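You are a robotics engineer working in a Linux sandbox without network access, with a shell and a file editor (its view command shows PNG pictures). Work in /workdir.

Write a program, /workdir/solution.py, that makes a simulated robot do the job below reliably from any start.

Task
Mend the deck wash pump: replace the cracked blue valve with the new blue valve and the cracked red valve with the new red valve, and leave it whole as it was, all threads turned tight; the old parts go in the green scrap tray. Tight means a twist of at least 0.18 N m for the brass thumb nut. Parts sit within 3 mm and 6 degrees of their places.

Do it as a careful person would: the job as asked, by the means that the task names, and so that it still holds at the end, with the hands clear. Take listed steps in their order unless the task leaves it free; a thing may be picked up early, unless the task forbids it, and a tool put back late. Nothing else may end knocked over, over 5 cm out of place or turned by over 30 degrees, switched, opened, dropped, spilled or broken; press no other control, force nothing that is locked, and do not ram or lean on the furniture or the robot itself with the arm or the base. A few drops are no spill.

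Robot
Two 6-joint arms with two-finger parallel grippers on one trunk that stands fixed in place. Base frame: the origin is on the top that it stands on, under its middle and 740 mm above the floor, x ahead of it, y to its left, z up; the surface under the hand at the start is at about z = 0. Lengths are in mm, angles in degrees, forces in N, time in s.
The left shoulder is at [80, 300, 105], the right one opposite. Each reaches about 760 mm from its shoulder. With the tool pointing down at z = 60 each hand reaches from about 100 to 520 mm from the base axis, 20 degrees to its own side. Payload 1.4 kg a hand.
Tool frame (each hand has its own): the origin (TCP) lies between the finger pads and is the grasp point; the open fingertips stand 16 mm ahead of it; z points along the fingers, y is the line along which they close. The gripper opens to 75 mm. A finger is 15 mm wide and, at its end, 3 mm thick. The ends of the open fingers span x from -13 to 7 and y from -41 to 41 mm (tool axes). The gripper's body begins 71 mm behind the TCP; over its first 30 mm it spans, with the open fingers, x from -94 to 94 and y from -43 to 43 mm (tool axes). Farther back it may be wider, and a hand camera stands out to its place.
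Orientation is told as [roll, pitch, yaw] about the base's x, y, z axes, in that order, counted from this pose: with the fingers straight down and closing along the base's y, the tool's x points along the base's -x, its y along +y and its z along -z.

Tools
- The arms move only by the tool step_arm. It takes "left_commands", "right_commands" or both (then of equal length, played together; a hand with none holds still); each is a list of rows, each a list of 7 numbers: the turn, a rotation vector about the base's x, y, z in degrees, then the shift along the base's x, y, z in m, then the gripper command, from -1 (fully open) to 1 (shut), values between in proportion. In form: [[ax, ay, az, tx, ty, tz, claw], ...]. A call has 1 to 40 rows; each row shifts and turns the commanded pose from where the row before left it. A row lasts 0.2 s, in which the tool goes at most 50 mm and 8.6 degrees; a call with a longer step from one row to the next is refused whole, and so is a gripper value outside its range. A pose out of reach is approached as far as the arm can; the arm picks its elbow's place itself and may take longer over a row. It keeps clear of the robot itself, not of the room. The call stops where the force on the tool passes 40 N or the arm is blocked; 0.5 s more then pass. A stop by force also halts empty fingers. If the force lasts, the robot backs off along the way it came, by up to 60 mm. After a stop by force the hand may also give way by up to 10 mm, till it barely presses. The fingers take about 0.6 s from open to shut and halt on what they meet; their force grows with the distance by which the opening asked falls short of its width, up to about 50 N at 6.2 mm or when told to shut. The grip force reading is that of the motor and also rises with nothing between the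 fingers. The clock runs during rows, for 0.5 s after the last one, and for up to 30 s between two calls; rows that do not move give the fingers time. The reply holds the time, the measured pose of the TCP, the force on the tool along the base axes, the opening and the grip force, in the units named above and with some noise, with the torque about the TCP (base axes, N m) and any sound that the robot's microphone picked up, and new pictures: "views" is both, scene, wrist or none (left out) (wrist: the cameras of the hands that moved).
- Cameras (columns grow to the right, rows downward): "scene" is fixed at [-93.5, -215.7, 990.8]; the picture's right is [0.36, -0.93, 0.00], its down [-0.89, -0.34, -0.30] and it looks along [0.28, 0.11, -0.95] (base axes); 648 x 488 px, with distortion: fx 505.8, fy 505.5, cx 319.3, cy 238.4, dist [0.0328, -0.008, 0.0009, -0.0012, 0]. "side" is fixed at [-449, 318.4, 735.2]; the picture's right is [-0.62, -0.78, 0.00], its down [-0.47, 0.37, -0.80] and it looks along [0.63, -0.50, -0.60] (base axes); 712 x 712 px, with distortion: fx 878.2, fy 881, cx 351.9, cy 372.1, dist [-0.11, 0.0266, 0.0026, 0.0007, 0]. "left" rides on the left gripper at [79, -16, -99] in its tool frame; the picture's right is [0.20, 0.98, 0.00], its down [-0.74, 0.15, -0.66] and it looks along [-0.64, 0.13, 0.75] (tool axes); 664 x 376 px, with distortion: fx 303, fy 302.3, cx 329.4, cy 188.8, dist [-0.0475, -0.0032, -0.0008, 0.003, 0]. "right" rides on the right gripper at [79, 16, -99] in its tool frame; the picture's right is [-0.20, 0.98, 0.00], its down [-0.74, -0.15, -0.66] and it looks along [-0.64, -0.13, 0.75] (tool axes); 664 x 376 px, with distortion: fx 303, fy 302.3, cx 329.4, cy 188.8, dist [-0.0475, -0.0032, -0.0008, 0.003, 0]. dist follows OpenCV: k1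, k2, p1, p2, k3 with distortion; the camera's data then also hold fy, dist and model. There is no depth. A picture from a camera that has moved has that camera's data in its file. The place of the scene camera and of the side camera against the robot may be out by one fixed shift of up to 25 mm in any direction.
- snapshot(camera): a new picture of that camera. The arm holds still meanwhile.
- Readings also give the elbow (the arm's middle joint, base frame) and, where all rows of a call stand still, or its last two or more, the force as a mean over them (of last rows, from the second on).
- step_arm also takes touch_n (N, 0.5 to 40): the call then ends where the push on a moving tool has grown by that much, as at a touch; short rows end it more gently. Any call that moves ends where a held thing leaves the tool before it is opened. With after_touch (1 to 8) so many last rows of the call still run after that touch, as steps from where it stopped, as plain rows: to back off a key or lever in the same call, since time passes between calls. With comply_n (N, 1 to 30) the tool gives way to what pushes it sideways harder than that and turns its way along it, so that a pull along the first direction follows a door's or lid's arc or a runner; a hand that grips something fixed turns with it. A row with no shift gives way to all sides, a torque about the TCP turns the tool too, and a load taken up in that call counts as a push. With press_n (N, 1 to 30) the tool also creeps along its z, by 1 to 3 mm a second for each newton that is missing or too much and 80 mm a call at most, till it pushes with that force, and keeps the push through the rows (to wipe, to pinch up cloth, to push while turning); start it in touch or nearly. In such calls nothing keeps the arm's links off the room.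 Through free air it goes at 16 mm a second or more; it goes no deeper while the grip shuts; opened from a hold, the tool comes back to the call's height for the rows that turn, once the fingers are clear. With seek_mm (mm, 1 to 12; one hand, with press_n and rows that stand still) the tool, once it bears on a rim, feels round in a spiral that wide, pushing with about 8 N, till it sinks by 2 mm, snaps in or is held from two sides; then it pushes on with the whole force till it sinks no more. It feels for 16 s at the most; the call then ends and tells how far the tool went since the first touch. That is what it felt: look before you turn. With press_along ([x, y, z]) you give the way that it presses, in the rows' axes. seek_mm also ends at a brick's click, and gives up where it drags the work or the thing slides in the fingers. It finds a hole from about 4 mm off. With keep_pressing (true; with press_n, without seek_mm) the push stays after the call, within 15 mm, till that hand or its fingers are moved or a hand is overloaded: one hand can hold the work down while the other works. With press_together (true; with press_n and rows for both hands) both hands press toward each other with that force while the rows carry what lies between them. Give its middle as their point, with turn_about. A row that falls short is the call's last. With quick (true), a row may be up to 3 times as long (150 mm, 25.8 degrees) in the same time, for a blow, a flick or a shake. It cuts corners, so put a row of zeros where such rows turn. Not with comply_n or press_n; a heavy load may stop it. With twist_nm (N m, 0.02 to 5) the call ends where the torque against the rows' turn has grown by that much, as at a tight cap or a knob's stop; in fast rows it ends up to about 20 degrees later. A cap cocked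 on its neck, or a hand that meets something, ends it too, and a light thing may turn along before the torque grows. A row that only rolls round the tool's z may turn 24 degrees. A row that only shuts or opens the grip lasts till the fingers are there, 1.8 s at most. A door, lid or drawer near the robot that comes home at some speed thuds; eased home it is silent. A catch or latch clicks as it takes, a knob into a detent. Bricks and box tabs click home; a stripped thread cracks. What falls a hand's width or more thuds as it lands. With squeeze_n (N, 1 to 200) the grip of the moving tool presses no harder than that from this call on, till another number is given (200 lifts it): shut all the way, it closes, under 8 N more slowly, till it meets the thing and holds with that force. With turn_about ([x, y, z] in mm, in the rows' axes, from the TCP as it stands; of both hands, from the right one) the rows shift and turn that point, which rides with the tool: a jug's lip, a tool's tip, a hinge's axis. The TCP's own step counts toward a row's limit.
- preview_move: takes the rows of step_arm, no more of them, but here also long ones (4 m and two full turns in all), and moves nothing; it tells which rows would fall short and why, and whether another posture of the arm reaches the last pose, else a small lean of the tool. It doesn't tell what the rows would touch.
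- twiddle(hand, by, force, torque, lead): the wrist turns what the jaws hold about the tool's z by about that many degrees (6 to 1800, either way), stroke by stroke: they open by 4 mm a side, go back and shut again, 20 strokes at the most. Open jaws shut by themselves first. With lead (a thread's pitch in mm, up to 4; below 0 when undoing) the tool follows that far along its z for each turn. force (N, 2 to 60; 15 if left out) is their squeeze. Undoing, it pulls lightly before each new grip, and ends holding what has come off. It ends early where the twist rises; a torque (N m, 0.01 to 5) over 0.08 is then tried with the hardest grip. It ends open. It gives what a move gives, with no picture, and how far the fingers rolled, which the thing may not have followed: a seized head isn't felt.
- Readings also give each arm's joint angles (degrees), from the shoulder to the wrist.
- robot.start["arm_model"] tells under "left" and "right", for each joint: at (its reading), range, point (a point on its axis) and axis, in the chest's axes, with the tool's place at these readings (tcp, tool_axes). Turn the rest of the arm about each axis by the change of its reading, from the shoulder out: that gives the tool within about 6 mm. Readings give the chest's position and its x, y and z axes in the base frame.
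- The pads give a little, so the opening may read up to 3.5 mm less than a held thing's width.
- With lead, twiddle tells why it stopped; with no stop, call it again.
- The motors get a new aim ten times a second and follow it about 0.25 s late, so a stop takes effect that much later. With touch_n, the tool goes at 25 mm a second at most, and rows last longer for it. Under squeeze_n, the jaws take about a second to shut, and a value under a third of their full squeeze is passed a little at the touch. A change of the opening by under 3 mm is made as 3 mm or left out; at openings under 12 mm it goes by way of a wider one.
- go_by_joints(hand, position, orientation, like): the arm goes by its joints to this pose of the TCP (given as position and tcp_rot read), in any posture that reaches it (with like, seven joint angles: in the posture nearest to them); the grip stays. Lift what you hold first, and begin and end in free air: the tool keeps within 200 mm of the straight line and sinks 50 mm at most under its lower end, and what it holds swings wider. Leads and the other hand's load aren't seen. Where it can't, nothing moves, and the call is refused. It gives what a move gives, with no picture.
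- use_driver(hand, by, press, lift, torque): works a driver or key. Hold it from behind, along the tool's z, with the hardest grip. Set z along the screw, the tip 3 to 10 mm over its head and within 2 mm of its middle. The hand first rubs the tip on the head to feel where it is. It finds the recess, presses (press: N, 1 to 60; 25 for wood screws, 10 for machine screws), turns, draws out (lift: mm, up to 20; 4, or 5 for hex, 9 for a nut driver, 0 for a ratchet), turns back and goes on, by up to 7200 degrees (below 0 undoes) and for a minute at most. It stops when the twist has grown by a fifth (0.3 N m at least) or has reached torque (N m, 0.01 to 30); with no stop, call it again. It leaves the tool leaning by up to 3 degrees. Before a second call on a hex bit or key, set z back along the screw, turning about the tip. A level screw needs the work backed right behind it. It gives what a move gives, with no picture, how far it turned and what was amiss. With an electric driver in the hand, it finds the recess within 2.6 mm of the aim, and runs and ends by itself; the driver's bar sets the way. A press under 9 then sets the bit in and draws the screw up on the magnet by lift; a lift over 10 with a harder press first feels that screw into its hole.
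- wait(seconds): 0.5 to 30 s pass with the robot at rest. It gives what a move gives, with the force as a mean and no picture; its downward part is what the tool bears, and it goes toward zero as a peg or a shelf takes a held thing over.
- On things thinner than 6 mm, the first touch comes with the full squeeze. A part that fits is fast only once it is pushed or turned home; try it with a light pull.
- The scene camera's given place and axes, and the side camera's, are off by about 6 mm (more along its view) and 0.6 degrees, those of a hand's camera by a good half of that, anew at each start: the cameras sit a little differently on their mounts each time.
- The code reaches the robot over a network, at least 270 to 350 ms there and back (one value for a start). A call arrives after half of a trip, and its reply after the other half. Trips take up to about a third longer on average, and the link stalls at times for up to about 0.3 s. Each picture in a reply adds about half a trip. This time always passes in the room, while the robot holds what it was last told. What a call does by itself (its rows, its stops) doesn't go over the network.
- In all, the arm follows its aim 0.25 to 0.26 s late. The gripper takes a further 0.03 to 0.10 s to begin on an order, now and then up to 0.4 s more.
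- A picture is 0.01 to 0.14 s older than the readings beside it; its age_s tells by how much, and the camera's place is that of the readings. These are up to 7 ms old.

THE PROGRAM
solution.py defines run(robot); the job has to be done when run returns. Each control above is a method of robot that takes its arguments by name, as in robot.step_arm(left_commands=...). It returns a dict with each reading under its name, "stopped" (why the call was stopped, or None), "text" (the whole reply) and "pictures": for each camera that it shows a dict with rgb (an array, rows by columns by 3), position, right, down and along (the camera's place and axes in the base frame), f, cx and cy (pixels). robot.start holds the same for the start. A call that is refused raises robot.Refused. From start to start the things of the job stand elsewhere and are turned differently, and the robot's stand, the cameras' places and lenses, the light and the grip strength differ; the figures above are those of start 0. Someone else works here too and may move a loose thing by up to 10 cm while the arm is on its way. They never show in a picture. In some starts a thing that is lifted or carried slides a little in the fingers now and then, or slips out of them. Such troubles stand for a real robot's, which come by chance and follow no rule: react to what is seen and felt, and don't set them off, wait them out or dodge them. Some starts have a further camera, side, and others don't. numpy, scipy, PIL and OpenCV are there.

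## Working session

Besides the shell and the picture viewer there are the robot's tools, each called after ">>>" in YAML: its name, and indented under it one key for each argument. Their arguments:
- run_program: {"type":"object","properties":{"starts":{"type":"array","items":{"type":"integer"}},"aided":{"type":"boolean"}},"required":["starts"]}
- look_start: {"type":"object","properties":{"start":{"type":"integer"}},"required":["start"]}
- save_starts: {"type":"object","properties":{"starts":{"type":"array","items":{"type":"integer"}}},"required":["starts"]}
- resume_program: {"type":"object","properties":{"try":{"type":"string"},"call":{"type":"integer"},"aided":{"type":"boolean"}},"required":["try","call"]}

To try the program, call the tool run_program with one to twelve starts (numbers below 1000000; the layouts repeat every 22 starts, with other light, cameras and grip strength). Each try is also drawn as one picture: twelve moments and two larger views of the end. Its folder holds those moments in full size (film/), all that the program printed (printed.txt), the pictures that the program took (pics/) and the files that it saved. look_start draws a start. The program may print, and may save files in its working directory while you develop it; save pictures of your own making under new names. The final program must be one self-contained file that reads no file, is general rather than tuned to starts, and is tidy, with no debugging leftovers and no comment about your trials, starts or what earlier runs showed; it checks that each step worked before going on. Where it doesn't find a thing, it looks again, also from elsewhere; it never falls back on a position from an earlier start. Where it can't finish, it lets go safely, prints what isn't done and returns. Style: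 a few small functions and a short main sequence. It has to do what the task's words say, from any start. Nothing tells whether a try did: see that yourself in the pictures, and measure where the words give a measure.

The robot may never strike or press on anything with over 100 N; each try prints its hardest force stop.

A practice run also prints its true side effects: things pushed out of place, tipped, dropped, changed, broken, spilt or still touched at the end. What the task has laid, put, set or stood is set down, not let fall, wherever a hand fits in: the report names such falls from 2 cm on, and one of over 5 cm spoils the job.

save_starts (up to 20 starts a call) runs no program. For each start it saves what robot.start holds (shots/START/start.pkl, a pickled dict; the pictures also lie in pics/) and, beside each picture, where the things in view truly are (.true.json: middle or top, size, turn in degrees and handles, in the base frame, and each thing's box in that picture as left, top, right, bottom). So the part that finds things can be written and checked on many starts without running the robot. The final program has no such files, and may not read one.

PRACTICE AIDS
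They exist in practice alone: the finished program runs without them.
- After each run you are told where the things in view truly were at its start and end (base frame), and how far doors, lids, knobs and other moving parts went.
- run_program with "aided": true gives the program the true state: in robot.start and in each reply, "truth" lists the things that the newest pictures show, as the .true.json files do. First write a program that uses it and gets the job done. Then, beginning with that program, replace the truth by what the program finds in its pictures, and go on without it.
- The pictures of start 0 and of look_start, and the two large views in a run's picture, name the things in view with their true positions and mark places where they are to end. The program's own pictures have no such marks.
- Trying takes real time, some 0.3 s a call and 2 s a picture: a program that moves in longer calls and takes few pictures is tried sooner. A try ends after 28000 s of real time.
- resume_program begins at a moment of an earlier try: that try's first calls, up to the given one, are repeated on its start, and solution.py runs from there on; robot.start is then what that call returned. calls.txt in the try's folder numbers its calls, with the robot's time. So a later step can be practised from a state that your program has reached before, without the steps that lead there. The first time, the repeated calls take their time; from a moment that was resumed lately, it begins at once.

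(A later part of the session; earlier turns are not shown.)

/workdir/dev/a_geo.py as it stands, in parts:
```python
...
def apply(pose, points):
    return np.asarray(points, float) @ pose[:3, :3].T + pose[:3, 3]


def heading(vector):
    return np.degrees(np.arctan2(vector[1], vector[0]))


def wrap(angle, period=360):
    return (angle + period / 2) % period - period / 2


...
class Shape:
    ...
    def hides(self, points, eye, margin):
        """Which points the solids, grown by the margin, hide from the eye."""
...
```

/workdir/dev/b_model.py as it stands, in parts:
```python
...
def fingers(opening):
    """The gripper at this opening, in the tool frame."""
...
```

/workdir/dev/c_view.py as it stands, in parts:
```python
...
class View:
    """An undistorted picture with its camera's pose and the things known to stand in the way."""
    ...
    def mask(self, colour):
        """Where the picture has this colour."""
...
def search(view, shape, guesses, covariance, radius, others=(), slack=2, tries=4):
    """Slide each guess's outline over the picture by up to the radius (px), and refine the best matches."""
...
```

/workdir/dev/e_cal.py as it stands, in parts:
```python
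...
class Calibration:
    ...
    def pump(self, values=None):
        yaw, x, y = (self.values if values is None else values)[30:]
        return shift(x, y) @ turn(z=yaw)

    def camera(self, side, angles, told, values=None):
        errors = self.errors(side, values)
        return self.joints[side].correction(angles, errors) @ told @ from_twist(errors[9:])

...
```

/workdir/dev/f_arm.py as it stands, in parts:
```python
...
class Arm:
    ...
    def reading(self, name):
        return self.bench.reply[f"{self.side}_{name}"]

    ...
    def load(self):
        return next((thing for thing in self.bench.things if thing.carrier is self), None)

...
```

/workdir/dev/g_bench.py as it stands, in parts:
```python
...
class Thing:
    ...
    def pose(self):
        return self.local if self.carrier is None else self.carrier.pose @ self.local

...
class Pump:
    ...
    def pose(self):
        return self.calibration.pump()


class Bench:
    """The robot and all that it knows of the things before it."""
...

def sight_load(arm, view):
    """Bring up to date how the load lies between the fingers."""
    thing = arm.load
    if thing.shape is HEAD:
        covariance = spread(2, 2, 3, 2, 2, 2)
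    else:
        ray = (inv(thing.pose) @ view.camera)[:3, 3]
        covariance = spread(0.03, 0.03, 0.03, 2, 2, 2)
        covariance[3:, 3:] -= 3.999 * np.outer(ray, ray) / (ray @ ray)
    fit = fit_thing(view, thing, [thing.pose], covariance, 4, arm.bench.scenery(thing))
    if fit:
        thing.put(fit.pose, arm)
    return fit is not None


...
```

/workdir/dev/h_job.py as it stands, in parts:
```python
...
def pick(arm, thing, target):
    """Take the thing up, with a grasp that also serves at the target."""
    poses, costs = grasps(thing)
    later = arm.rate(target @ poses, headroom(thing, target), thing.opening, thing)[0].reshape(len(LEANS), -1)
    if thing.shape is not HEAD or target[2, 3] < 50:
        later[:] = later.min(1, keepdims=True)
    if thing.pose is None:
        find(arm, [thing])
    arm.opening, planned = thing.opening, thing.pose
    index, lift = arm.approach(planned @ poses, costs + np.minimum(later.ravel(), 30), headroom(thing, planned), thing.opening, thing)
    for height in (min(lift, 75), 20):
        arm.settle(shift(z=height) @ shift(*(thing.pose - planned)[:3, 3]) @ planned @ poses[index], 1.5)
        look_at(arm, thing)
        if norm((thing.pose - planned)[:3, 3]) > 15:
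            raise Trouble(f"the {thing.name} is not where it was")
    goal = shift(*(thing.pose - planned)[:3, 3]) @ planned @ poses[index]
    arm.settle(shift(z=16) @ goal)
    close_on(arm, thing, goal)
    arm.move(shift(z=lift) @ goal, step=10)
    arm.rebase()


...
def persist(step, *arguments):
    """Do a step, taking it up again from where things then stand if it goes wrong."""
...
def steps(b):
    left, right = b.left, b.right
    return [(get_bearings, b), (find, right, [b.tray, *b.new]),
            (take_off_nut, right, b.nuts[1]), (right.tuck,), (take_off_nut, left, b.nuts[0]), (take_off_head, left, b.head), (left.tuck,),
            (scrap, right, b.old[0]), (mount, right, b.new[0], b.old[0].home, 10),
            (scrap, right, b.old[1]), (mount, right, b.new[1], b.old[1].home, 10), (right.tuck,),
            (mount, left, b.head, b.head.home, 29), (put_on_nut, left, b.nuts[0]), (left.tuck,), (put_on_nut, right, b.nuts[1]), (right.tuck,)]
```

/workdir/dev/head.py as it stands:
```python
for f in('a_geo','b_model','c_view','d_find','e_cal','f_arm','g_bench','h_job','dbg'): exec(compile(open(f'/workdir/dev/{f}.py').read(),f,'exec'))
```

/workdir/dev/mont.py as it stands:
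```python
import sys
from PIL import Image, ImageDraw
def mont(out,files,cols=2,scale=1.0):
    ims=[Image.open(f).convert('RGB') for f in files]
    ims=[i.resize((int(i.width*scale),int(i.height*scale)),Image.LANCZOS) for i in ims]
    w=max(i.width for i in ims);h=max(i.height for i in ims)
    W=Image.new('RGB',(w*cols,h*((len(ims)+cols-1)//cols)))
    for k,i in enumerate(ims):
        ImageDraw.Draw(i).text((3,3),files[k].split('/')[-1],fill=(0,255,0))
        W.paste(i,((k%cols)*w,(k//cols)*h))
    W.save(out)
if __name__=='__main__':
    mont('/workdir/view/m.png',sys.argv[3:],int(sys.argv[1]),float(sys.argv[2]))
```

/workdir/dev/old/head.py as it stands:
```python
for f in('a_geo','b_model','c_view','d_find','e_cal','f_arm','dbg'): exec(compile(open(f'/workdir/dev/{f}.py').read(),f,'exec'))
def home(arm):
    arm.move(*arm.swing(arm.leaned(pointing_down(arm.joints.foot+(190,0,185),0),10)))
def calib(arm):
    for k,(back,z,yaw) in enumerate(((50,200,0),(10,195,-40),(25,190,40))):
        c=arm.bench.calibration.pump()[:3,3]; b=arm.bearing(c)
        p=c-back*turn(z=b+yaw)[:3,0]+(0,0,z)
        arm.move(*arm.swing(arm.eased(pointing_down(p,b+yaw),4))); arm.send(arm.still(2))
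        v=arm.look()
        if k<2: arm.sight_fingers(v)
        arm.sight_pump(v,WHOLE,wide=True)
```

```bash
cd /workdir; for s in 1 5 7 10; do echo == $s; grep -B7 -m1 "TROUBLE.*cannot both" runs/017_start$s/out.txt | cut -c1-200; done; echo == 3; awk '/STEP 7/,0' runs/017_start3/out.txt | head -32 | cut -c1-260;  echo == 9; awk '/STEP 5/,0' runs/017_start9/out.txt | grep -v bare | head -60 | cut -c1-260
```

```text
== 1
[d054 #213] new blue valve 0.29 19 col 0.99 d [ 0.   -0.   -0.    0.47 -0.07  0.22] true [36.0, -124.0, 13.0] y-73 t1 err [ 8.   5.5 -0.3]
  #214 step r 15  t440.9 p[40.3, -128.4, 164.5] F[1.5, -0.8, -1.8] Mz 0.02 w12.7 
[d055 #215] new blue valve 0.32 22 col 0.94 d [-0.   -0.    0.    0.88 -0.11  0.43] true [32.0, -121.0, 147.0] y-73 t0 err [10.2  3.4  0.5]
  #217 step r 12  t445.6 p[175.1, -5.6, 195.9] F[-1.2, -0.6, -1.0] Mz 0.0 w12.7 
  #218 step r 6  t447.6 p[171.5, -4.0, 141.3] F[0.6, 1.6, -0.2] Mz 0.02 w12.7 
[d056 #219] pump right 0.52 112 [-0.11 -0.01 -0.85  1.38 -2.02 -0.65]
[d057 #219] new blue valve 0.29 19 col 1.00 d [-0.    0.   -0.    0.13  0.79  0.63] true [167.0, -1.0, 125.0] y-27 t0 err [ 6.2  6.3 -1.8]
TROUBLE the new blue valve and the pump cannot both be seen
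== 5
  #193 step r 15  t399.8 p[59.1, -103.5, 161.7] F[-0.6, -0.5, -0.7] Mz -0.02 w12.8 
[d053 #194] new blue valve 0.31 24 col 0.92 d [-0.   -0.   -0.   -0.37 -0.32 -0.21] true [50.0, -94.0, 147.0] y-57 t0 err [13.2  2.7  0.6]
  #196 step r 12  t404.1 p[175.1, 27.6, 223.5] F[-0.6, -1.4, -1.9] Mz 0.01 w12.8 
  #197 step r 9  t406.7 p[174.2, 25.9, 138.0] F[-0.3, 1.5, 0.3] Mz 0.03 w12.8 
  #198 step r 2  t407.9 p[176.0, 28.0, 138.8] F[1.4, 1.5, 1.1] Mz -0.02 w12.8 
[d054 #199] pump right 0.47 88 [-0.11 -0.05 -0.06  0.17 -0.14 -0.16]
[d055 #199] new blue valve 0.30 22 col 0.98 d [-0.   -0.   -0.    0.05  0.54  0.59] true [169.0, 37.0, 124.0] y-106 t0 err [17.1  1.2 -1. ]
TROUBLE the new blue valve and the pump cannot both be seen
== 7
[d079 #266] new red valve 0.32 18 col 1.00 d [ 0.   -0.   -0.   -1.64  0.    1.01] true [158.0, -55.0, 125.0] y-162 t0 err [ 6.8  1.3 -2.2]
line up new red valve [-0.09 -0.52 -0.15 -3.53  0.32  6.53]
  #267 step r 2  t545.8 p[152.9, -56.7, 133.0] F[0.5, 2.0, 0.7] Mz 0.0 w12.7 
  #268 step r 2  t547.0 p[153.1, -57.2, 133.3] F[-0.1, 2.0, 1.1] Mz -0.04 w12.7 
  #269 step r 2  t548.3 p[153.3, -56.7, 133.1] F[0.2, 1.1, 0.4] Mz -0.03 w12.7 
[d080 #270] pump right 0.56 212 [ 0.11 -0.16 -0.05 -0.82 -0.24  0.32]
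[d081 #270] new red valve 0.20 14 col 1.00 d [-0.   -0.    0.    0.78 -1.38 -0.68] true [158.0, -58.0, 118.0] y-162 t0 err [ 5.1  0.8 -3.1]
TROUBLE the new red valve and the pump cannot both be seen
== 10
  #196 step r 15  t408.0 p[-19.5, -137.1, 169.6] F[-0.1, -0.6, -0.9] Mz 0.03 w12.5 
[d052 #197] new blue valve 0.37 25 col 1.00 d [-0.   -0.    0.   -0.35  0.74  0.74] true [-6.0, -163.0, 147.0] y-90 t0 err [-4.6 11.4  1. ]
  #199 step r 31  t416.3 p[187.8, 47.5, 198.9] F[-0.3, -1.7, -0.9] Mz 0.02 w12.5 
  #200 step r 6  t418.3 p[190.9, 52.9, 143.7] F[-0.2, 1.3, 0.4] Mz 0.01 w12.5 
  #201 step r 2  t419.5 p[190.3, 51.6, 145.3] F[0.2, 0.5, -0.3] Mz -0.02 w12.5 
[d053 #202] pump right 0.56 127 [ 0.14  0.05 -0.05 -0.17 -0.45 -0.14]
[d054 #202] new blue valve 0.28 19 col 0.89 d [-0.   -0.    0.   -0.71 -0.28  0.01] true [190.0, 34.0, 123.0] y160 t1 err [ 5.1 -0.2 -0.4]
TROUBLE the new blue valve and the pump cannot both be seen
== 3
STEP 7 scrap
  #164 step r 14  t360.1 p[141.7, 3.7, 201.2] F[-0.6, -2.3, -1.7] Mz -0.01 w30.1 
  #165 step r 2  t361.3 p[141.0, 5.4, 201.3] F[0.6, -0.1, -0.2] Mz 0.01 w30.1 
[d041 #166] pump right 0.59 92 [ 0.21 -0.24 -0.38  0.73 -1.53 -1.99]
[d042 #166] cracked blue valve 0.45 28 col 0.96 d [ 0.05 -0.08 -2.02  1.08 -0.44  0.01] true [153.0, -2.0, 103.0] y-103 t0 err [ 0.9 -3.6 -0.5]
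  #167 step r 6  t364.1 p[139.0, 5.7, 144.6] F[0.8, 1.5, 1.3] Mz 0.0 w30.1 
[d043 #168] pump right 0.52 134 [ 0.07  0.03 -0.34 -0.39 -0.84 -0.57]
[d044 #168] cracked blue valve 0.48 35 col 0.94 d [ 0.08  0.01 -1.05  0.41  0.22  0.  ] true [153.0, -2.0, 103.0] y-103 t0 err [ 0.9 -4.2 -0.5]
  #169 step r 2  t366.1 p[139.3, 5.1, 141.6] F[-0.1, -2.2, -0.8] Mz -0.01 w30.1 
  #170 step r 2  t367.4 p[139.0, 5.4, 140.8] F[0.9, 1.5, 1.2] Mz -0.02 w30.1 
  #171 step r 6 {'touch_n': 8} t369.4 p[139.6, 5.6, 125.1] F[0.1, 1.0, 0.8] Mz 0.01 w30.1 
  #172 step r 1 {'squeeze_n': 30} t371.2 p[139.6, 6.8, 125.6] F[0.4, 0.3, 1.7] Mz 0.0 w12.9 
[d045 #173] cracked blue valve 0.29 14 col 0.88 d [-0.    0.    0.    0.1   0.68  0.  ] true [152.0, -2.0, 103.0] y-103 t1 err [ 2.6 -4.5 -0.5]
  #174 step r 9  t374.5 p[139.8, 5.8, 199.2] F[-0.4, 0.0, -1.9] Mz 0.0 w12.9 
[d046 #175] cracked blue valve 0.36 24 col 0.88 d [-0.   -0.    0.   -1.19  0.36  1.13] true [152.0, -3.0, 176.0] y-103 t1 err [ 3.1 -2.2  1.2]
  #177 step r 18  t380.2 p[189.4, -267.8, 110.3] F[0.3, 0.6, -0.3] Mz -0.02 w12.9 
[d047 #178] cracked blue valve 0.32 21 col 0.85 d [-0.   -0.   -0.   -0.26  0.37  0.29] true [193.0, -266.0, 90.0] y-73 t1 err [-5.6 -9.   2.6]
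  #179 step r 7  t383.7 p[191.4, -266.5, 54.2] F[-0.2, 0.4, 5.9] Mz -0.01 w12.9 stops so far: 1, the hardest at 46 N | stopped in row 7 (right hand): the force on the tool passed its limit at 46 N (the readings are from after the stop); the commanded pose is n
  #180 wait r 0 {'seconds': 1} t385.5 p[191.6, -267.0, 54.9] F[0.3, -0.1, 2.3] Mz -0.02 w12.9 stops so far: 1, the hardest at 46 N
TROUBLE stopped in row 7 (right hand): the force on the tool passed its limit at 46 N (the readings are from after the stop); the commanded pose is now the measured one
[d048 #181] cracked blue valve 0.25 15 col 0.89 d [-0.   -0.    0.   -1.66 -0.57  1.47] true [196.0, -265.0, 38.0] y-73 t0 err [-7.9 -7.8  0.6]
  #183 step r 38  t393.8 p[197.0, -253.4, 141.7] F[0.2, -0.8, -0.3] Mz 0.03 w0.0 heard: thud | stops so far: 1, the hardest at 46 N | stopped in row 32 (right hand): the held thing left the tool; the commanded pose is now the measured one
  #184 wait r 0 {'seconds': 1} t395.5 p[197.0, -253.4, 141.7] F[0.7, -0.9, -0.9] Mz 0.01 w0.0 stops so far: 1, the hardest at 46 N
TROUBLE the cracked blue valve has left the fingers
  #185 step r 1  t397.6 p[197.0, -253.4, 141.7] F[-0.1, 0.7, -0.6] Mz -0.01 w74.9 stops so far: 1, the hardest at 46 N
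  #188 step r 6  t401.0 p[225.8, -154.7, 205.9] F[1.0, 0.2, 1.5] Mz -0.02 w74.9 stops so far: 1, the hardest at 46 N
[d049 #189] bare [0.12 0.29]
[d050 #189] cracked blue valve 0.28 10 col 0.79 d [ 0.   -0.    0.14 -2.07 -1.92 -0.  ] true [317.0, -295.0, 10.0] y-106 t110 err [ -9.8 -15.5   2.5]
[d051 #189] cracked blue valve 0.17 5 col 0.49 d [-0.   -0.   -0.24  1.21  4.79 -0.  ] true [317.0, -295.0, 10.0] y-106 t110 err [94.4 -5.7  2.5]
  #191 step r 8  t404.7 p[244.9, -298.3, 198.7] F[-0.1, 0.5, 0.7] Mz -0.01 w74.9 stops so far: 1, the hardest at 46 N
[d052 #192] bare [0.1  0.26]
[d053 #192] cracked blue valve 0.22 12 col 0.79 d [-0.    0.01 15.68  0.2  -0.02  0.  ] true [317.0, -295.0, 10.0] y-106 t110 err [-10.3 -17.2   2.5]
== 9
STEP 5 take_off_head
  #129 step l 9  t298.4 p[153.0, -26.5, 226.9] F[-1.6, 1.1, -1.7] Mz 0.03 w52.3 
  #130 step l 2  t299.6 p[152.3, -25.8, 225.1] F[-0.5, -1.4, 1.6] Mz 0.01 w52.3 
[d031 #131] pump left 0.61 145 [-0.2  -0.09  0.21  0.35 -0.51 -0.04]
[d032 #131] pump head 0.66 95 col 1.00 d [ 0.09  0.25  0.15 -0.01  0.14  0.07] true [165.0, -13.0, 120.0] y-92 t0 err [-8.1  5.2  0.1]
  #132 step l 6  t302.6 p[154.2, -27.2, 170.6] F[0.6, -1.8, 0.6] Mz 0.04 w52.3 
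  #133 step l 2  t303.9 p[153.1, -27.4, 170.8] F[0.0, -0.7, -0.1] Mz 0.03 w52.3 
[d033 #134] pump left 0.63 169 [-0.08 -0.13  0.04 -0.34  0.67  0.22]
[d034 #134] pump head 0.66 113 col 1.00 d [-0.08  0.2  -0.07 -0.19 -0.43  0.04] true [165.0, -13.0, 120.0] y-92 t0 err [-8.4  5.3  0. ]
  #135 step l 2  t306.0 p[152.7, -27.9, 166.6] F[0.1, -1.8, 1.3] Mz 0.0 w52.3 
  #136 step l 5 {'touch_n': 8} t307.9 p[153.7, -28.6, 150.7] F[0.3, -0.1, 0.9] Mz 0.02 w52.3 
  #137 step l 1 {'squeeze_n': 45} t309.6 p[152.8, -28.8, 150.9] F[-1.7, 2.9, 0.3] Mz 0.0 w32.8 
[d035 #138] pump head 0.67 107 col 1.00 d [-0.9   0.42  0.06  0.4  -0.47 -0.51] true [165.0, -13.0, 121.0] y-92 t1 err [-8.2  4.8 -1.5]
  #139 step l 9  t312.0 p[152.6, -27.9, 191.5] F[-0.8, 1.8, -0.7] Mz 0.03 w11.3 stopped in row 5 (left hand): the held thing left the tool; the commanded pose is now the measured one
  #140 wait r 0 {'seconds': 1} t313.8 p[229.5, -300.9, 196.8] F[-0.1, 0.7, -1.0] Mz -0.03 w42.1 
TROUBLE the pump head has left the fingers
KEEP 6 at call 140 t 313.8 real 468 cpu 24
STEP 6 tuck
  #142 step l 15  t318.3 p[229.7, 298.6, 195.3] F[1.0, 0.8, 0.7] Mz 0.0 w0.0 
KEEP 7 at call 142 t 318.3 real 472 cpu 24
STEP 7 scrap
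  #144 step r 15  t323.6 p[170.2, 6.8, 253.4] F[-1.0, -2.0, -1.4] Mz 0.01 w30.0 
  #145 step r 6  t325.6 p[169.3, 4.9, 195.1] F[-0.3, 1.0, 1.6] Mz 0.0 w30.0 
  #146 step r 2  t326.9 p[170.8, 5.2, 195.5] F[0.9, 1.1, 0.4] Mz 0.0 w30.0 
[d036 #147] pump right 0.37 50 [-0.1   0.11 -0.02  0.1   0.05  0.84]
[d037 #147] cracked blue valve 0.10 7 col 0.00 d [-0.03 -0.   27.91 -0.91  2.27 -0.  ]
TROUBLE the cracked blue valve is not where it was
  #148 step r 1  t329.7 p[170.5, 5.9, 196.4] F[-0.5, 0.0, -0.3] Mz -0.03 w74.9 
  #151 step r 21  t336.0 p[16.4, -85.4, 207.1] F[0.0, -0.4, 0.6] Mz 0.05 w74.9 
[d039 #152] cracked blue valve 0.18 5 col 0.56 d [-0.    0.    0.29  3.37  0.04  0.  ]
  #154 step r 29  t343.8 p[268.5, -228.8, 204.9] F[1.0, 1.1, 0.0] Mz -0.03 w74.9 
[d041 #155] cracked blue valve 0.23 9 col 0.20 d [  0.     0.    15.02  -2.99 -10.82  -0.01]
  #157 step r 19  t349.6 p[-111.5, -163.1, 206.7] F[0.7, -0.3, -1.0] Mz 0.01 w74.9 
  #160 step r 19  t355.2 p[231.8, -237.6, 199.3] F[0.4, 0.2, 0.5] Mz -0.01 w74.9 
  #163 step r 8  t358.6 p[165.6, -107.1, 204.8] F[0.4, 0.4, -0.2] Mz -0.02 w74.9 
[d045 #164] cracked blue valve 0.17 7 col 0.47 d [ 0.   -0.    0.13  8.08  0.27  0.  ]
  #166 step r 13  t363.2 p[237.8, -361.7, 201.2] F[-0.8, 0.3, -0.2] Mz -0.02 w74.9 
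  #169 step r 33  t371.6 p[154.8, -138.7, 198.6] F[-0.3, 0.5, 0.1] Mz -0.07 w74.9 
[d048 #170] cracked blue valve 0.18 8 col 0.65 d [ 0.    0.   -0.17  0.98 -3.98 -0.  ]
  #172 step r 40  t381.6 p[161.7, -444.1, 196.5] F[0.1, 0.4, -0.3] Mz 0.03 w74.9 
  #173 step r 9  t384.2 p[91.3, -482.5, 197.4] F[0.5, -0.1, 0.7] Mz 0.0 w74.9 
  #176 step r 31  t392.2 p[266.3, -382.0, 207.7] F[-0.2, 0.0, -0.1] Mz -0.03 w74.9 
[d051 #177] cracked blue valve 0.24 7 col 0.20 d [-0.01 -0.   14.79 -3.35 -8.83 -0.01]
  #179 step r 22  t398.8 p[-29.5, -136.4, 197.6] F[-0.7, -0.2, 0.8] Mz 0.0 w74.9 
  #182 step r 19  t404.4 p[245.5, -301.6, 197.2] F[-1.2, -0.2, 0.8] Mz -0.03 w74.9 
[d054 #183] cracked blue valve 0.19 6 col 0.32 d [-0.   -0.   30.26  1.37 -6.55 -0.  ]
  #185 step r 13  t409.1 p[60.9, -132.4, 196.8] F[0.1, 0.1, 0.1] Mz 0.02 w74.9 
[d056 #186] cracked blue valve 0.12 6 col 0.53 d [ 0.   -0.   15.04  7.22  2.5   0.  ]
TROUBLE the cracked blue valve is nowhere to be seen
  #187 step r 1  t411.8 p[60.9, -132.4, 196.7] F[-0.4, 0.0, -0.5] Mz 0.0 w74.9 
  #190 step r 13  t416.6 p[14.6, -87.0, 205.7] F[-0.2, 0.1, 0.8] Mz 0.03 w74.9 
[d058 #191] cracked blue valve 0.16 5 col 0.55 d [ 0.    0.   14.55  2.9   1.65  0.  ]
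  #193 step r 29  t424.5 p[269.4, -230.4, 205.8] F[-0.1, 1.0, 1.0] Mz -0.07 w74.9 
[d060 #194] cracked blue valve 0.22 8 col 0.23 d [-0.    0.   15.15 -2.36 -8.67 -0.01]
  #196 step r 19  t430.4 p[-112.6, -163.2, 206.3] F[0.1, 0.1, 0.0] Mz 0.0 w74.9 
  #199 step r 19  t436.0 p[237.2, -236.5, 200.4] F[0.0, 0.3, 0.2] Mz 0.03 w74.9 
  #202 step r 8  t439.3 p[163.7, -105.9, 204.6] F[0.2, 1.0, 0.8] Mz 0.02 w74.9 
[d064 #203] cracked blue valve 0.18 8 col 0.46 d [ 0.   -0.    0.09  8.26  0.25  0.  ]
  #205 step r 13  t444.0 p[235.3, -362.9, 197.1] F[-1.1, 0.2, -1.4] Mz -0.03 w74.9 
  #208 step r 33  t452.3 p[153.7, -138.1, 201.1] F[0.0, -0.5, -2.1] Mz -0.01 w74.9 
```

```bash
cd /workdir; cat > dev/crop.py <<'E'
import sys,cv2,numpy as np
# crop.py cols size zoom file... : crops round the green overlay
cols,size,zoom=int(sys.argv[1]),int(sys.argv[2]),float(sys.argv[3]); out=[]
for f in sys.argv[4:]:
    im=cv2.imread(f); g=(im[...,1].astype(int)-np.maximum(im[...,0],im[...,2])>90); v,u=np.nonzero(g)
    c=(np.median(u),np.median(v)) if len(u) else (im.shape[1]/2,im.shape[0]/2)
    t=cv2.resize(cv2.getRectSubPix(im,(size,size),c),None,fx=zoom,fy=zoom,interpolation=cv2.INTER_CUBIC); cv2.putText(t,f.split('/')[1][4:]+' '+f[-8:-4],(2,12),0,.45,(0,255,255)); out.append(t)
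out+=[out[0]*0]*(-len(out)%cols); cv2.imwrite('/workdir/view/m.png',np.vstack([np.hstack(out[i:i+cols]) for i in range(0,len(out),cols)]))
E
python3 dev/crop.py 4 190 2.3 runs/017_start1/dbg/d05{3,4,5,7}.jpg runs/017_start7/dbg/d0{79,81}.jpg runs/017_start10/dbg/d054.jpg runs/017_start3/dbg/d050.jpg; grep -h "scrap tray" runs/017_start*/out.txt | cut -c1-200
```

```text
[d017 #34] scrap tray 0.53 53 col 1.00 d [-0.01  0.05 -2.52 11.54  4.33 -0.01] true [203.0, -257.0, 13.0] y-94 t0 err [10.5 -2.5 -0.5]
[d014 #31] scrap tray 0.51 28 col 0.95 d [ 0.02  0.06 90.73 26.13  3.32 -0.03] true [254.0, -235.0, 13.0] y-87 t0 err [ 6.7  7.6 -0.5]
[d017 #34] scrap tray 0.48 53 col 0.89 d [  0.    -0.02 104.53   4.83 -12.82   0.02] true [233.0, -264.0, 13.0] y-73 t0 err [-21.8  -3.6  -0.5]
[d014 #31] scrap tray 0.39 40 col 0.93 d [-0.    0.02 -4.48  8.66 -4.16  0.01] true [227.0, -192.0, 13.0] y-94 t0 err [13.  -4.4 -0.5]
[d014 #31] scrap tray 0.47 53 col 0.95 d [ -0.03   0.26 159.61   8.26  -2.86  -0.03] true [217.0, -227.0, 13.0] y-110 t0 err [-3.3 -2.6 -0.5]
[d014 #31] scrap tray 0.47 45 col 0.93 d [-0.01  0.04 19.51  8.11 -1.3  -0.02] true [217.0, -203.0, 13.0] y-72 t0 err [-3.5  6.3 -0.5]
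```

View /workdir/view/m.png

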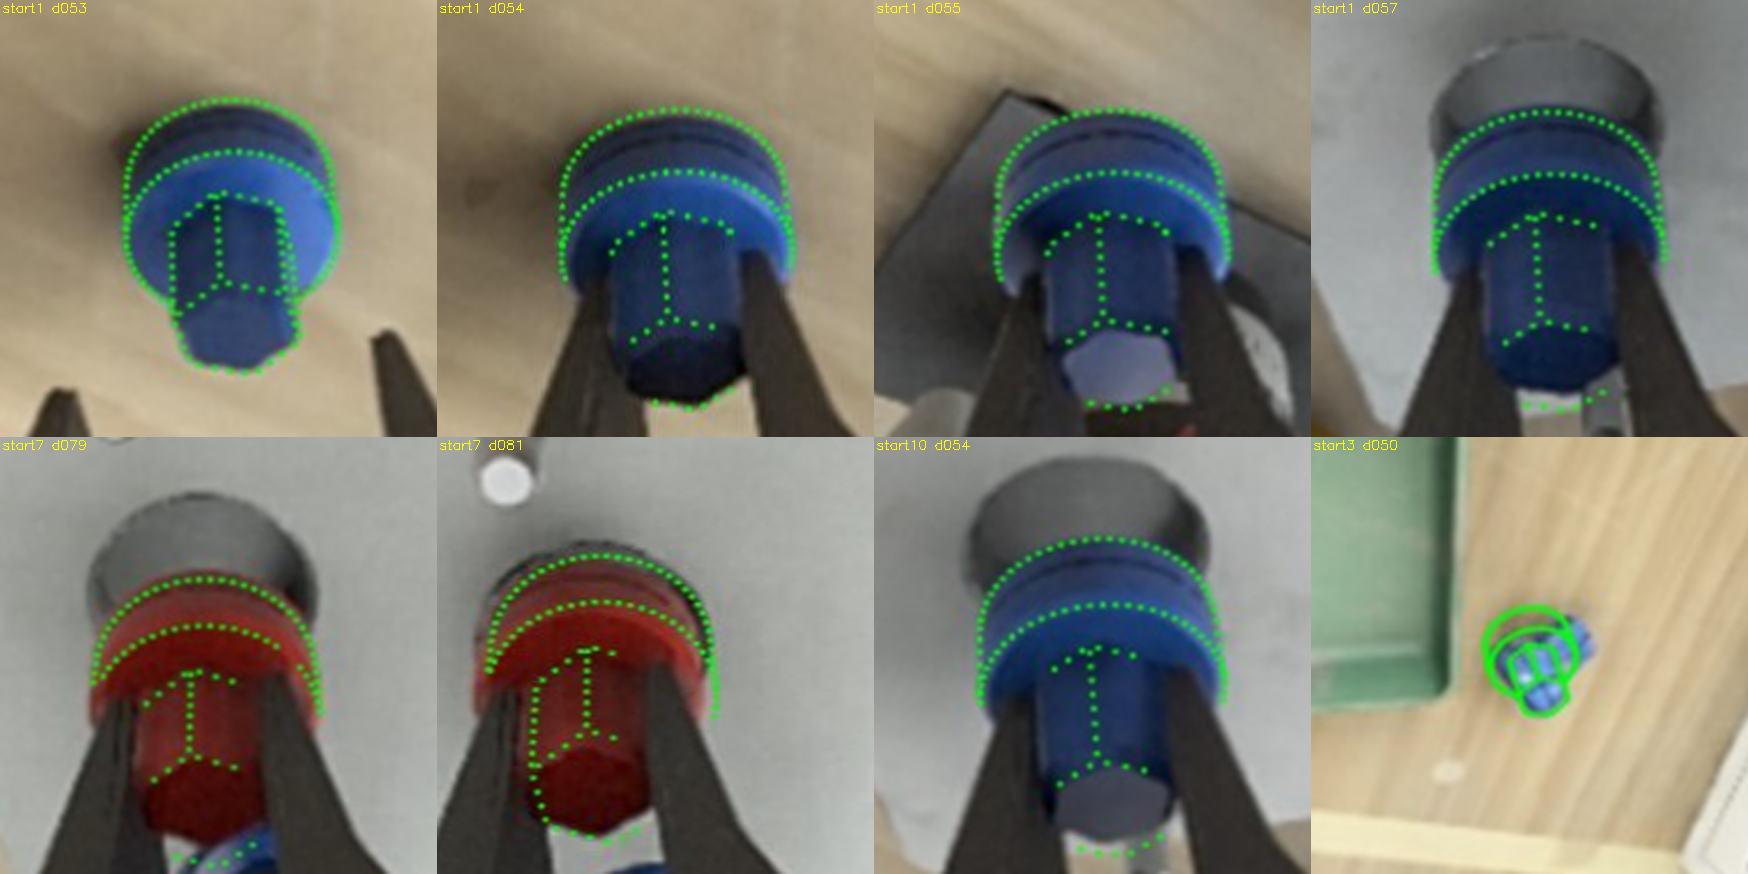

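```bash
cd /workdir; mkdir -p cases; cat > dev/replay.py <<'E'
"""Replays logged runs through the current code and stores every fit_thing case."""
import os,sys,glob; os.makedirs('/tmp/off',exist_ok=True); os.chdir('/tmp/off'); exec(open('/workdir/dev/head.py').read())
import inspect
DEBUG=lambda *a,**k:None
SH={id(v):k for k,v in list(globals().items()) if isinstance(v,Shape)}
class End(BaseException): pass
class P:
    Refused=KeyError
    def __init__(s,run): s.f=open(glob.glob(f'/workdir/runs/{run}*/log.pkl')[0],'rb'); s.start=pickle.load(s.f)[2]; s.n=0
    def __getattr__(s,n):
        def f(**k):
            try: m,_,r=pickle.load(s.f)
            except EOFError: raise End
            s.n+=1
            if m!=n: print('diverged',s.n); raise End
            if n=='snapshot': s.shot=r
            return r
        return f
real=fit_thing; last=[None]
def fit_thing(view,thing,guesses,cov,doubt,others):
    fit=real(view,thing,guesses,cov,doubt,others); who=[f.function for f in inspect.stack()[1:4]]
    cam=list(R.shot['pictures'])[0]; arm=getattr(B,cam)
    if who[0]!='discover' or thing.shape is TRAY or (fit and fit.share>.3) or R.n!=last[0]:
      last[0]=R.n
      CASES.append(dict(run=run,call=R.n,who=who,name=thing.name,picture=R.shot['pictures'][cam],camera=view.camera,tool=arm.pose,width=arm.reading('grip_width'),guesses=guesses,cov=cov,doubt=doubt,
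        others=[(SH[id(s)],p) for s,p in others],fit=fit and fit.pose,share=fit and fit.share,truth=R.shot.get('truth'),pump=B.pump.pose))
    return fit
for run in sys.argv[1:]:
    CASES=[]; R=P(run); B=Bench(R)
    try:
        for s in steps(B): persist(*s)
    except (End,Trouble): pass
    pickle.dump(CASES,open(f'/workdir/cases/{run}.pkl','wb')); print(run,len(CASES),R.n,flush=True)
E
(python3 dev/replay.py 017_start1 017_start3 017_start5 & python3 dev/replay.py 017_start7 017_start10 017_start9; wait); python3 dev/mont.py 2 0.6 runs/017_start3/dbg/d017.jpg runs/017_start5/dbg/d014.jpg runs/017_start10/dbg/d014.jpg runs/017_start3/dbg/d047.jpg
```

```text
017_start1 35 228
017_start7 56 304
017_start10 35 228
017_start3 40 301
017_start5 37 234
017_start9 34 304
```

View /workdir/view/m.png

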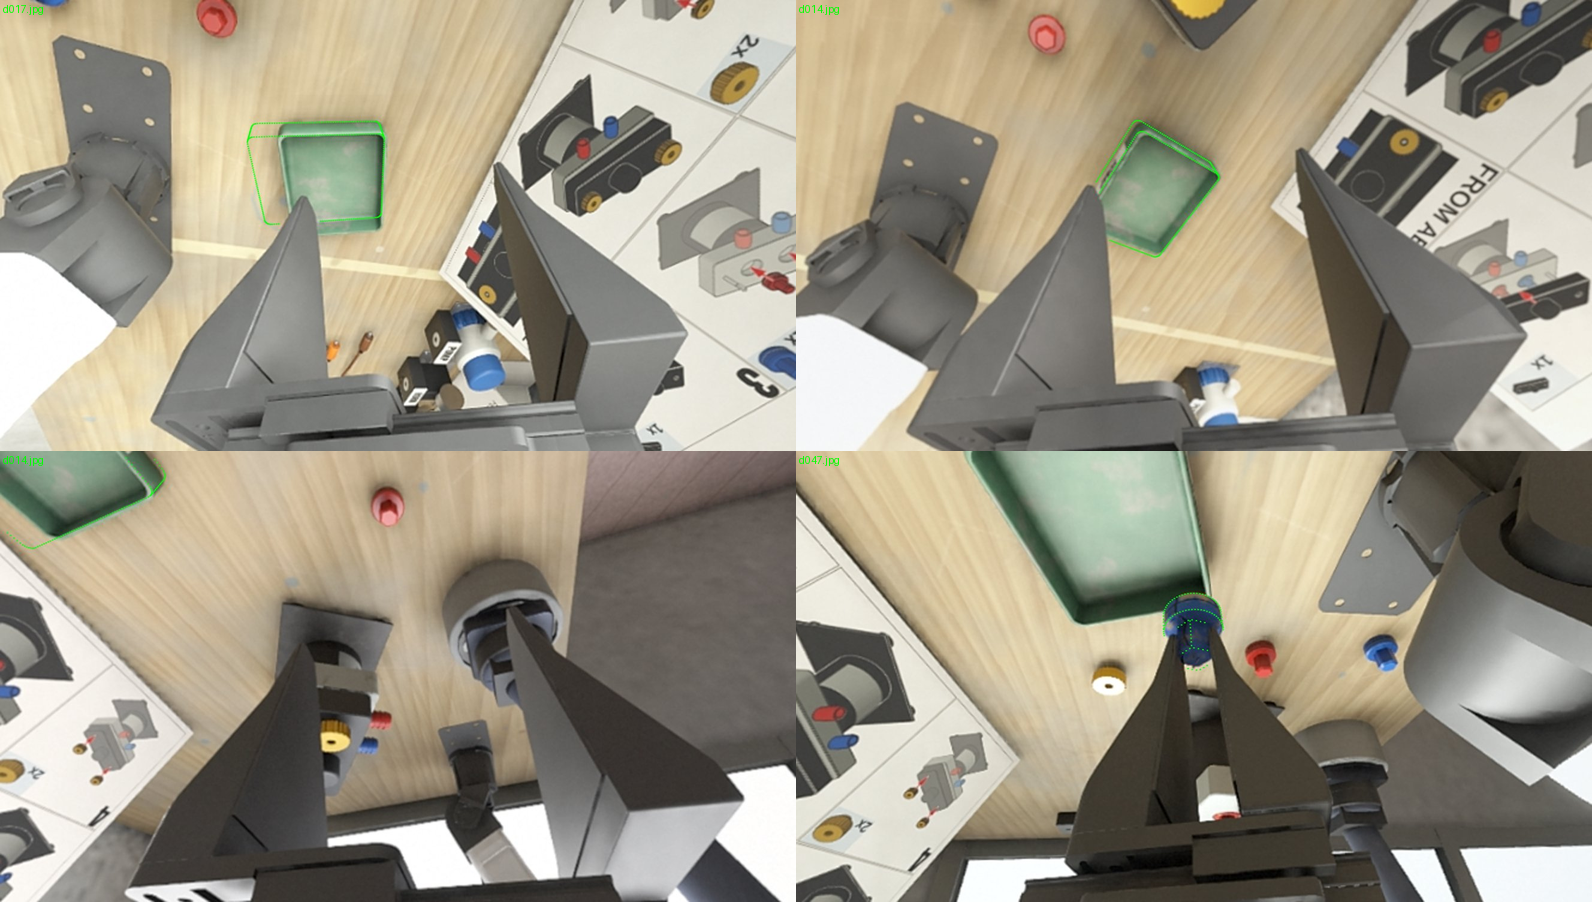

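```bash
cd /workdir; cat > dev/t_fit.py <<'E'
import os,sys,glob,copy; os.makedirs('/tmp/off',exist_ok=True); os.chdir('/tmp/off'); exec(open('/workdir/dev/head.py').read())
COL=lambda n:'green' if 'tray' in n else 'blue' if 'blue' in n else 'red' if 'red' in n else 'brass' if 'nut' in n else 'grey'
SHP=lambda n:TRAY if 'tray' in n else VALVE if 'valve' in n else NUT if 'nut' in n else HEAD
class Pure(View):
    def contour(self,shape,pose,others):
        out=View.contour(self,shape,pose,others); eye=apply(inv(pose),self.camera[:3,3])
        keep=~shape.hides(2*out[0]-eye,eye,-0.3); return [o[keep] for o in out]
def tint(view,colour,mode):
    v=copy.copy(view); m=view.mask(colour)
    if colour=='brass': m=m|(view.smooth[...,:2].min(2)>240)
    m=cv2.GaussianBlur(m.astype(np.float32),(0,0),0.8)[...,None]
    if mode==1: v.smooth=np.dstack([view.smooth,m*150])
    if mode==2: v.smooth=np.repeat(m*100,3,2); v.__class__=Pure
    return v
for f in sorted(glob.glob('/workdir/cases/*.pkl')):
    held=None
    for c in pickle.load(open(f,'rb')):
        if not eval(sys.argv[1]): continue
        view=View(c['picture']); view.camera=c['camera']; view.blockers=[(fingers(round(c['width'])),c['tool']),(POLE,np.eye(4))]
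        others=[(globals()[n],p) for n,p in c['others']]; g=c['guesses']; sh=SHP(c['name'])
        if c['who'][0]=='sight_load':
            if c['who'][1] in('close_on',) or held is None or held[0]!=c['name']: held=c['name'],inv(c['tool'])@g[0]
            g=[c['tool']@held[1]]
        radius=int(c['doubt']*view.lens[0,0]/norm(g[0][:3,3]-view.camera[:3,3]))+2; line=f"{c['run'][9:]} {c['call']} {c['who'][1][:8]} {c['name'][:12]}"
        for mode in (0,1,2):
            fit=search(tint(view,COL(c['name']),mode),sh,g,c['cov'],radius,others)
            if c['who'][0]=='sight_load': d=(inv(c['tool'])@fit.pose)[:3,3]-held[1][:3,3]
            else:
                ce=apply(fit.pose,(0,0,12.5)); t=min([t for t in c['truth'] if c['name'] in t['name'] and 'centre' in t],key=lambda t:norm(t['centre']-ce)); d=np.r_[(ce-t['centre'])[:2],wrap(heading(fit.pose[:,0])-t['yaw'],180 if sh is TRAY else 60)]
            line+=f' | {fit.share:.2f} {d.round(1)}'
        print(line)
E
python3 dev/t_fit.py "c['who'][0]=='sight_load' and 'valve' in c['name']"; python3 dev/t_fit.py "'tray' in c['name']"
```

```text
1 172 close_on cracked blue | 0.38 [ 0.5 -0.1  0.2] | 0.33 [0.4 0.3 0.3] | 0.00 [ 0. -0.  0.]
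1 174 bring cracked blue | 0.34 [-0.9  0.1 -0.5] | 0.24 [-1.   0.  -0.6] | 0.26 [-2.7 -0.6 -1.6]
1 177 set_down cracked blue | 0.32 [-0.6  0.5 -0.3] | 0.28 [-0.7  0.5 -0.3] | 0.21 [-2.4  0.5 -1.4]
1 195 close_on new blue val | 0.38 [ 0.1 -0.8 -0. ] | 0.28 [ 0.1 -0.7 -0. ] | 0.35 [-1.5 -1.4 -1. ]
1 197 bring new blue val | 0.37 [-0.9 -0.8 -0.6] | 0.36 [-1.  -0.8 -0.7] | 0.45 [-1.2 -1.2 -0.8]
1 202 line_up new blue val | 0.29 [-0.9 -0.  -0.6] | 0.27 [-1.3 -0.2 -0.8] | 0.39 [-0.9 -0.1 -0.6]
1 203 bring new blue val | 0.29 [-0.9 -0.  -0.5] | 0.28 [-1.3 -0.2 -0.8] | 0.38 [-1.  -0.1 -0.6]
1 208 line_up new blue val | 0.29 [-0.9 -0.1 -0.5] | 0.24 [-1.1 -0.3 -0.7] | 0.41 [-0.9 -0.2 -0.6]
1 209 bring new blue val | 0.31 [-0.9 -0.1 -0.5] | 0.25 [-1.2 -0.3 -0.8] | 0.40 [-1.  -0.3 -0.6]
1 213 line_up new blue val | 0.29 [-0.9  0.2 -0.5] | 0.24 [-1.2 -0.  -0.7] | 0.41 [-1.   0.  -0.6]
1 214 bring new blue val | 0.28 [-1.   0.1 -0.5] | 0.24 [-1.2 -0.  -0.7] | 0.42 [-1.   0.  -0.6]
1 219 line_up new blue val | 0.29 [-1.1  0.2 -0.6] | 0.28 [-1.4 -0.  -0.8] | 0.42 [-1.1  0.1 -0.6]
1 223 line_up new blue val | 0.25 [-1.1 -0.1 -0.6] | 0.26 [-1.2 -0.3 -0.7] | 0.49 [-1.1 -0.2 -0.6]
1 224 bring new blue val | 0.21 [-1.4  0.1 -0.8] | 0.24 [-1.2 -0.2 -0.7] | 0.48 [-1.1 -0.1 -0.6]
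1 228 line_up new blue val | 0.30 [-0.9  0.2 -0.5] | 0.23 [-1.3  0.3 -0.7] | 0.40 [-1.1  0.3 -0.6]
10 172 close_on cracked blue | 0.38 [ 0.5 -0.1  0.2] | 0.33 [0.4 0.3 0.3] | 0.00 [ 0. -0.  0.]
10 174 bring cracked blue | 0.34 [-0.9  0.1 -0.5] | 0.24 [-1.   0.  -0.6] | 0.26 [-2.7 -0.6 -1.6]
10 177 set_down cracked blue | 0.32 [-0.6  0.5 -0.3] | 0.28 [-0.7  0.5 -0.3] | 0.21 [-2.4  0.5 -1.4]
10 195 close_on new blue val | 0.38 [ 0.1 -0.8 -0. ] | 0.28 [ 0.1 -0.7 -0. ] | 0.35 [-1.5 -1.4 -1. ]
10 197 bring new blue val | 0.37 [-0.9 -0.8 -0.6] | 0.36 [-1.  -0.8 -0.7] | 0.45 [-1.2 -1.2 -0.8]
10 202 line_up new blue val | 0.29 [-0.9 -0.  -0.6] | 0.27 [-1.3 -0.2 -0.8] | 0.39 [-0.9 -0.1 -0.6]
10 203 bring new blue val | 0.29 [-0.9 -0.  -0.5] | 0.28 [-1.3 -0.2 -0.8] | 0.38 [-1.  -0.1 -0.6]
10 208 line_up new blue val | 0.29 [-0.9 -0.1 -0.5] | 0.24 [-1.1 -0.3 -0.7] | 0.41 [-0.9 -0.2 -0.6]
10 209 bring new blue val | 0.31 [-0.9 -0.1 -0.5] | 0.25 [-1.2 -0.3 -0.8] | 0.40 [-1.  -0.3 -0.6]
10 213 line_up new blue val | 0.29 [-0.9  0.2 -0.5] | 0.24 [-1.2 -0.  -0.7] | 0.41 [-1.   0.  -0.6]
10 214 bring new blue val | 0.28 [-1.   0.1 -0.5] | 0.24 [-1.2 -0.  -0.7] | 0.42 [-1.   0.  -0.6]
10 219 line_up new blue val | 0.29 [-1.1  0.2 -0.6] | 0.28 [-1.4 -0.  -0.8] | 0.42 [-1.1  0.1 -0.6]
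10 223 line_up new blue val | 0.25 [-1.1 -0.1 -0.6] | 0.26 [-1.2 -0.3 -0.7] | 0.49 [-1.1 -0.2 -0.6]
10 224 bring new blue val | 0.21 [-1.4  0.1 -0.8] | 0.24 [-1.2 -0.2 -0.7] | 0.48 [-1.1 -0.1 -0.6]
10 228 line_up new blue val | 0.30 [-0.9  0.2 -0.5] | 0.23 [-1.3  0.3 -0.7] | 0.40 [-1.1  0.3 -0.6]
3 173 close_on cracked blue | 0.29 [ 0.1 -0.7 -0. ] | 0.32 [-0.1 -0.2 -0.1] | 0.51 [0.3 0.3 0.2]
3 175 bring cracked blue | 0.36 [-1.4 -0.4 -0.9] | 0.30 [-1.4 -0.3 -0.9] | 0.26 [-3.  -0.9 -1.8]
3 178 set_down cracked blue | 0.31 [-1.7 -0.7 -1.1] | 0.29 [-1.8 -0.7 -1.1] | 0.17 [-3.5 -1.7 -2.2]
3 181 bring cracked blue | 0.25 [-3.6 -0.1 -2.2] | 0.27 [-3.1 -0.1 -1.9] | 0.27 [-5.  -0.8 -3.1]
5 170 close_on cracked blue | 0.24 [-0.1  0.3  0. ] | 0.21 [-0.4 -0.  -0.2] | 0.48 [-1.   0.8 -0.4]
5 172 bring cracked blue | 0.29 [-2.9  0.  -1.4] | 0.23 [-3.1  0.1 -1.5] | 0.13 [-0.7  0.7 -0.3]
5 175 set_down cracked blue | 0.33 [-2.5  0.4 -1.2] | 0.26 [-2.5  0.4 -1.2] | 0.11 [-0.7 -0.1 -0.3]
5 192 close_on new blue val | 0.31 [-1.2 -0.3 -0.7] | 0.29 [-1.8 -0.4 -0.9] | 0.27 [-1.6  0.3 -0.8]
5 194 bring new blue val | 0.31 [-1.1  0.2 -0.5] | 0.34 [-1.7  0.3 -0.8] | 0.26 [-1.2  0.1 -0.6]
5 199 line_up new blue val | 0.30 [-1.7 -0.1 -0.9] | 0.27 [-2.3 -0.4 -1.2] | 0.31 [-1.8 -0.5 -1. ]
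5 200 bring new blue val | 0.30 [-1.7 -0.1 -0.9] | 0.27 [-2.4 -0.4 -1.2] | 0.34 [-1.8 -0.5 -1. ]
5 205 line_up new blue val | 0.30 [-2.3 -0.2 -1.2] | 0.28 [-2.3 -0.4 -1.2] | 0.36 [-2.  -0.4 -1.1]
5 206 bring new blue val | 0.30 [-2.3 -0.2 -1.2] | 0.27 [-2.3 -0.4 -1.2] | 0.33 [-2.  -0.5 -1.1]
5 211 line_up new blue val | 0.31 [-2.3 -0.4 -1.3] | 0.27 [-2.3 -0.6 -1.3] | 0.35 [-2.  -0.7 -1.1]
5 215 line_up new blue val | 0.24 [-2.3 -0.5 -1.3] | 0.27 [-2.4 -0.2 -1.3] | 0.37 [-2.2 -0.2 -1.1]
5 216 bring new blue val | 0.23 [-2.1 -0.5 -1.2] | 0.29 [-2.3 -0.2 -1.2] | 0.38 [-2.1 -0.1 -1.1]
5 221 line_up new blue val | 0.30 [-2.2 -0.5 -1.2] | 0.28 [-2.2 -0.8 -1.2] | 0.32 [-1.9 -0.8 -1.1]
5 225 line_up new blue val | 0.27 [-1.9 -0.3 -1. ] | 0.28 [-2.2 -0.6 -1.2] | 0.37 [-2.  -0.6 -1.1]
5 226 bring new blue val | 0.28 [-1.9 -0.3 -1. ] | 0.25 [-2.2 -0.2 -1.2] | 0.28 [-2.1  0.2 -1.1]
5 231 line_up new blue val | 0.30 [-2.3 -0.5 -1.3] | 0.26 [-2.3 -0.6 -1.3] | 0.29 [-1.9  0.2 -0.9]
5 234 line_up new blue val | 0.27 [-1.6 -0.4 -0.9] | 0.26 [-1.9 -0.7 -1.1] | 0.41 [-1.7 -0.7 -1. ]
7 165 close_on cracked blue | 0.40 [-0.1 -0.6 -0.1] | 0.36 [-0.1 -0.4 -0.1] | 0.53 [ 0.5 -0.   0.3]
7 167 bring cracked blue | 0.30 [-1.7 -0.2 -1. ] | 0.24 [-1.9 -0.6 -1.2] | 0.29 [-3.4 -0.8 -2.1]
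7 170 set_down cracked blue | 0.34 [-1.7 -0.2 -1. ] | 0.30 [-1.8 -0.1 -1.1] | 0.22 [-3.5 -0.8 -2.2]
7 188 close_on new blue val | 0.36 [ 0.2 -1.  -0. ] | 0.29 [ 0.3 -1.   0.1] | 0.45 [-0.5 -1.1 -0.4]
7 190 bring new blue val | 0.42 [ 0.2 -0.7  0. ] | 0.41 [-0.1 -0.8 -0.2] | 0.37 [-0.6 -0.5 -0.4]
7 194 line_up new blue val | 0.39 [ 0.1 -0.7 -0. ] | 0.34 [-0.2 -0.8 -0.2] | 0.48 [-0.3 -0.7 -0.3]
7 198 line_up new blue val | 0.34 [ 0.4 -0.6  0.1] | 0.33 [ 0.  -0.7 -0.1] | 0.55 [ 0.  -0.7 -0.1]
7 202 bring new blue val | 0.32 [ 0.9 -1.   0.4] | 0.12 [-3.8  5.2 -1.6] | 0.00 [0. 0. 0.]
7 206 line_up new blue val | 0.37 [ 0.5 -0.4  0.2] | 0.35 [ 0.2 -0.5  0. ] | 0.48 [ 0.1 -0.4  0. ]
7 208 line_up new blue val | 0.34 [ 0.5 -0.8  0.2] | 0.34 [ 0.2 -0.8 -0. ] | 0.55 [ 0.1 -0.8 -0. ]
7 224 close_on cracked red  | 0.36 [-0.4 -1.3 -0.4] | 0.34 [-0.5 -1.2 -0.4] | 0.55 [-0.4  0.  -0.2]
7 226 bring cracked red  | 0.33 [-1.7 -0.  -0.9] | 0.33 [-1.7 -0.1 -1. ] | 0.31 [-1.9 -0.3 -1. ]
7 229 set_down cracked red  | 0.36 [-1.7 -0.2 -0.9] | 0.30 [-1.7 -0.2 -1. ] | 0.27 [-2.  -0.6 -1.2]
7 260 close_on new red valv | 0.41 [-0.2 -0.2 -0.1] | 0.35 [-0.1 -0.1 -0.1] | 0.47 [-1.1 -0.5 -0.7]
7 262 bring new red valv | 0.44 [-0.1 -0.3 -0.1] | 0.37 [-0.1 -0.3 -0.1] | 0.57 [-0.9 -0.6 -0.7]
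7 266 line_up new red valv | 0.27 [-1.7 -0.2 -1.1] | 0.29 [-1.6 -0.4 -1. ] | 0.50 [-1.3 -0.4 -0.8]
7 270 line_up new red valv | 0.29 [-0.8 -0.2 -0.5] | 0.28 [0.8 0.  0.5] | 0.46 [-1.3 -0.4 -0.9]
7 271 bring new red valv | 0.26 [-1.8 -0.  -1.1] | 0.30 [-1.8 -0.2 -1.1] | 0.46 [-1.3 -0.4 -0.9]
7 275 line_up new red valv | 0.33 [-1.5 -0.6 -1. ] | 0.34 [-1.5 -0.6 -1. ] | 0.50 [-1.1 -0.6 -0.8]
7 279 line_up new red valv | 0.22 [-0.7  1.2 -0.3] | 0.31 [-1.4 -0.4 -0.9] | 0.43 [-1.  -0.6 -0.7]
7 283 line_up new red valv | 0.32 [-1.5 -0.2 -1. ] | 0.31 [ 2.8 -0.2  1.7] | 0.47 [-1.  -0.4 -0.7]
7 286 line_up new red valv | 0.23 [-0.9 -0.  -0.6] | 0.31 [-1.8 -0.6 -1.2] | 0.48 [-1.4 -0.7 -1. ]
7 287 bring new red valv | 0.23 [-1.1 -0.1 -0.7] | 0.24 [ 0.8 -0.8  0.4] | 0.47 [-1.4 -0.7 -1. ]
7 291 line_up new red valv | 0.31 [-0.9 -0.5 -0.6] | 0.31 [-1.6 -0.6 -1.1] | 0.47 [-1.3 -0.6 -0.9]
7 295 line_up new red valv | 0.33 [-0.7 -0.5 -0.5] | 0.31 [-1.6 -0.6 -1. ] | 0.48 [-1.1 -0.7 -0.8]
7 299 bring new red valv | 0.36 [-0.1 -0.  -0.1] | 0.42 [0. 0. 0.] | 0.00 [0. 0. 0.]
7 304 line_up new red valv | 0.29 [-1.5 -0.6 -1. ] | 0.33 [-1.5 -0.7 -1. ] | 0.47 [-1.1 -0.5 -0.8]
1 31 find scrap tray | 0.51 [ 6.7  7.6 87.7] | 0.32 [ 5.5  8.2 85.4] | 0.55 [-14.5   9.3  87.8]
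10 31 find scrap tray | 0.51 [ 6.7  7.6 87.7] | 0.32 [ 5.5  8.2 85.4] | 0.55 [-14.5   9.3  87.8]
3 34 find scrap tray | 0.48 [-21.8  -3.6  87.5] | 0.57 [ -7.1 -10.5  -2.8] | 0.58 [ -7.4 -10.8  -3.4]
5 31 find scrap tray | 0.39 [13.  -4.4 -0.5] | 0.35 [28.3  4.9 89.6] | 0.40 [13.8 -3.1 -0.3]
7 31 find scrap tray | 0.47 [-3.3 -2.6 -0.4] | 0.50 [-3.  -2.1 -0.2] | 0.43 [27.7 -2.2 89.3]
9 31 find scrap tray | 0.47 [-3.5  6.3  1.5] | 0.47 [-1.4  4.3  1.1] | 0.42 [-1.4  4.5  1.1]
```

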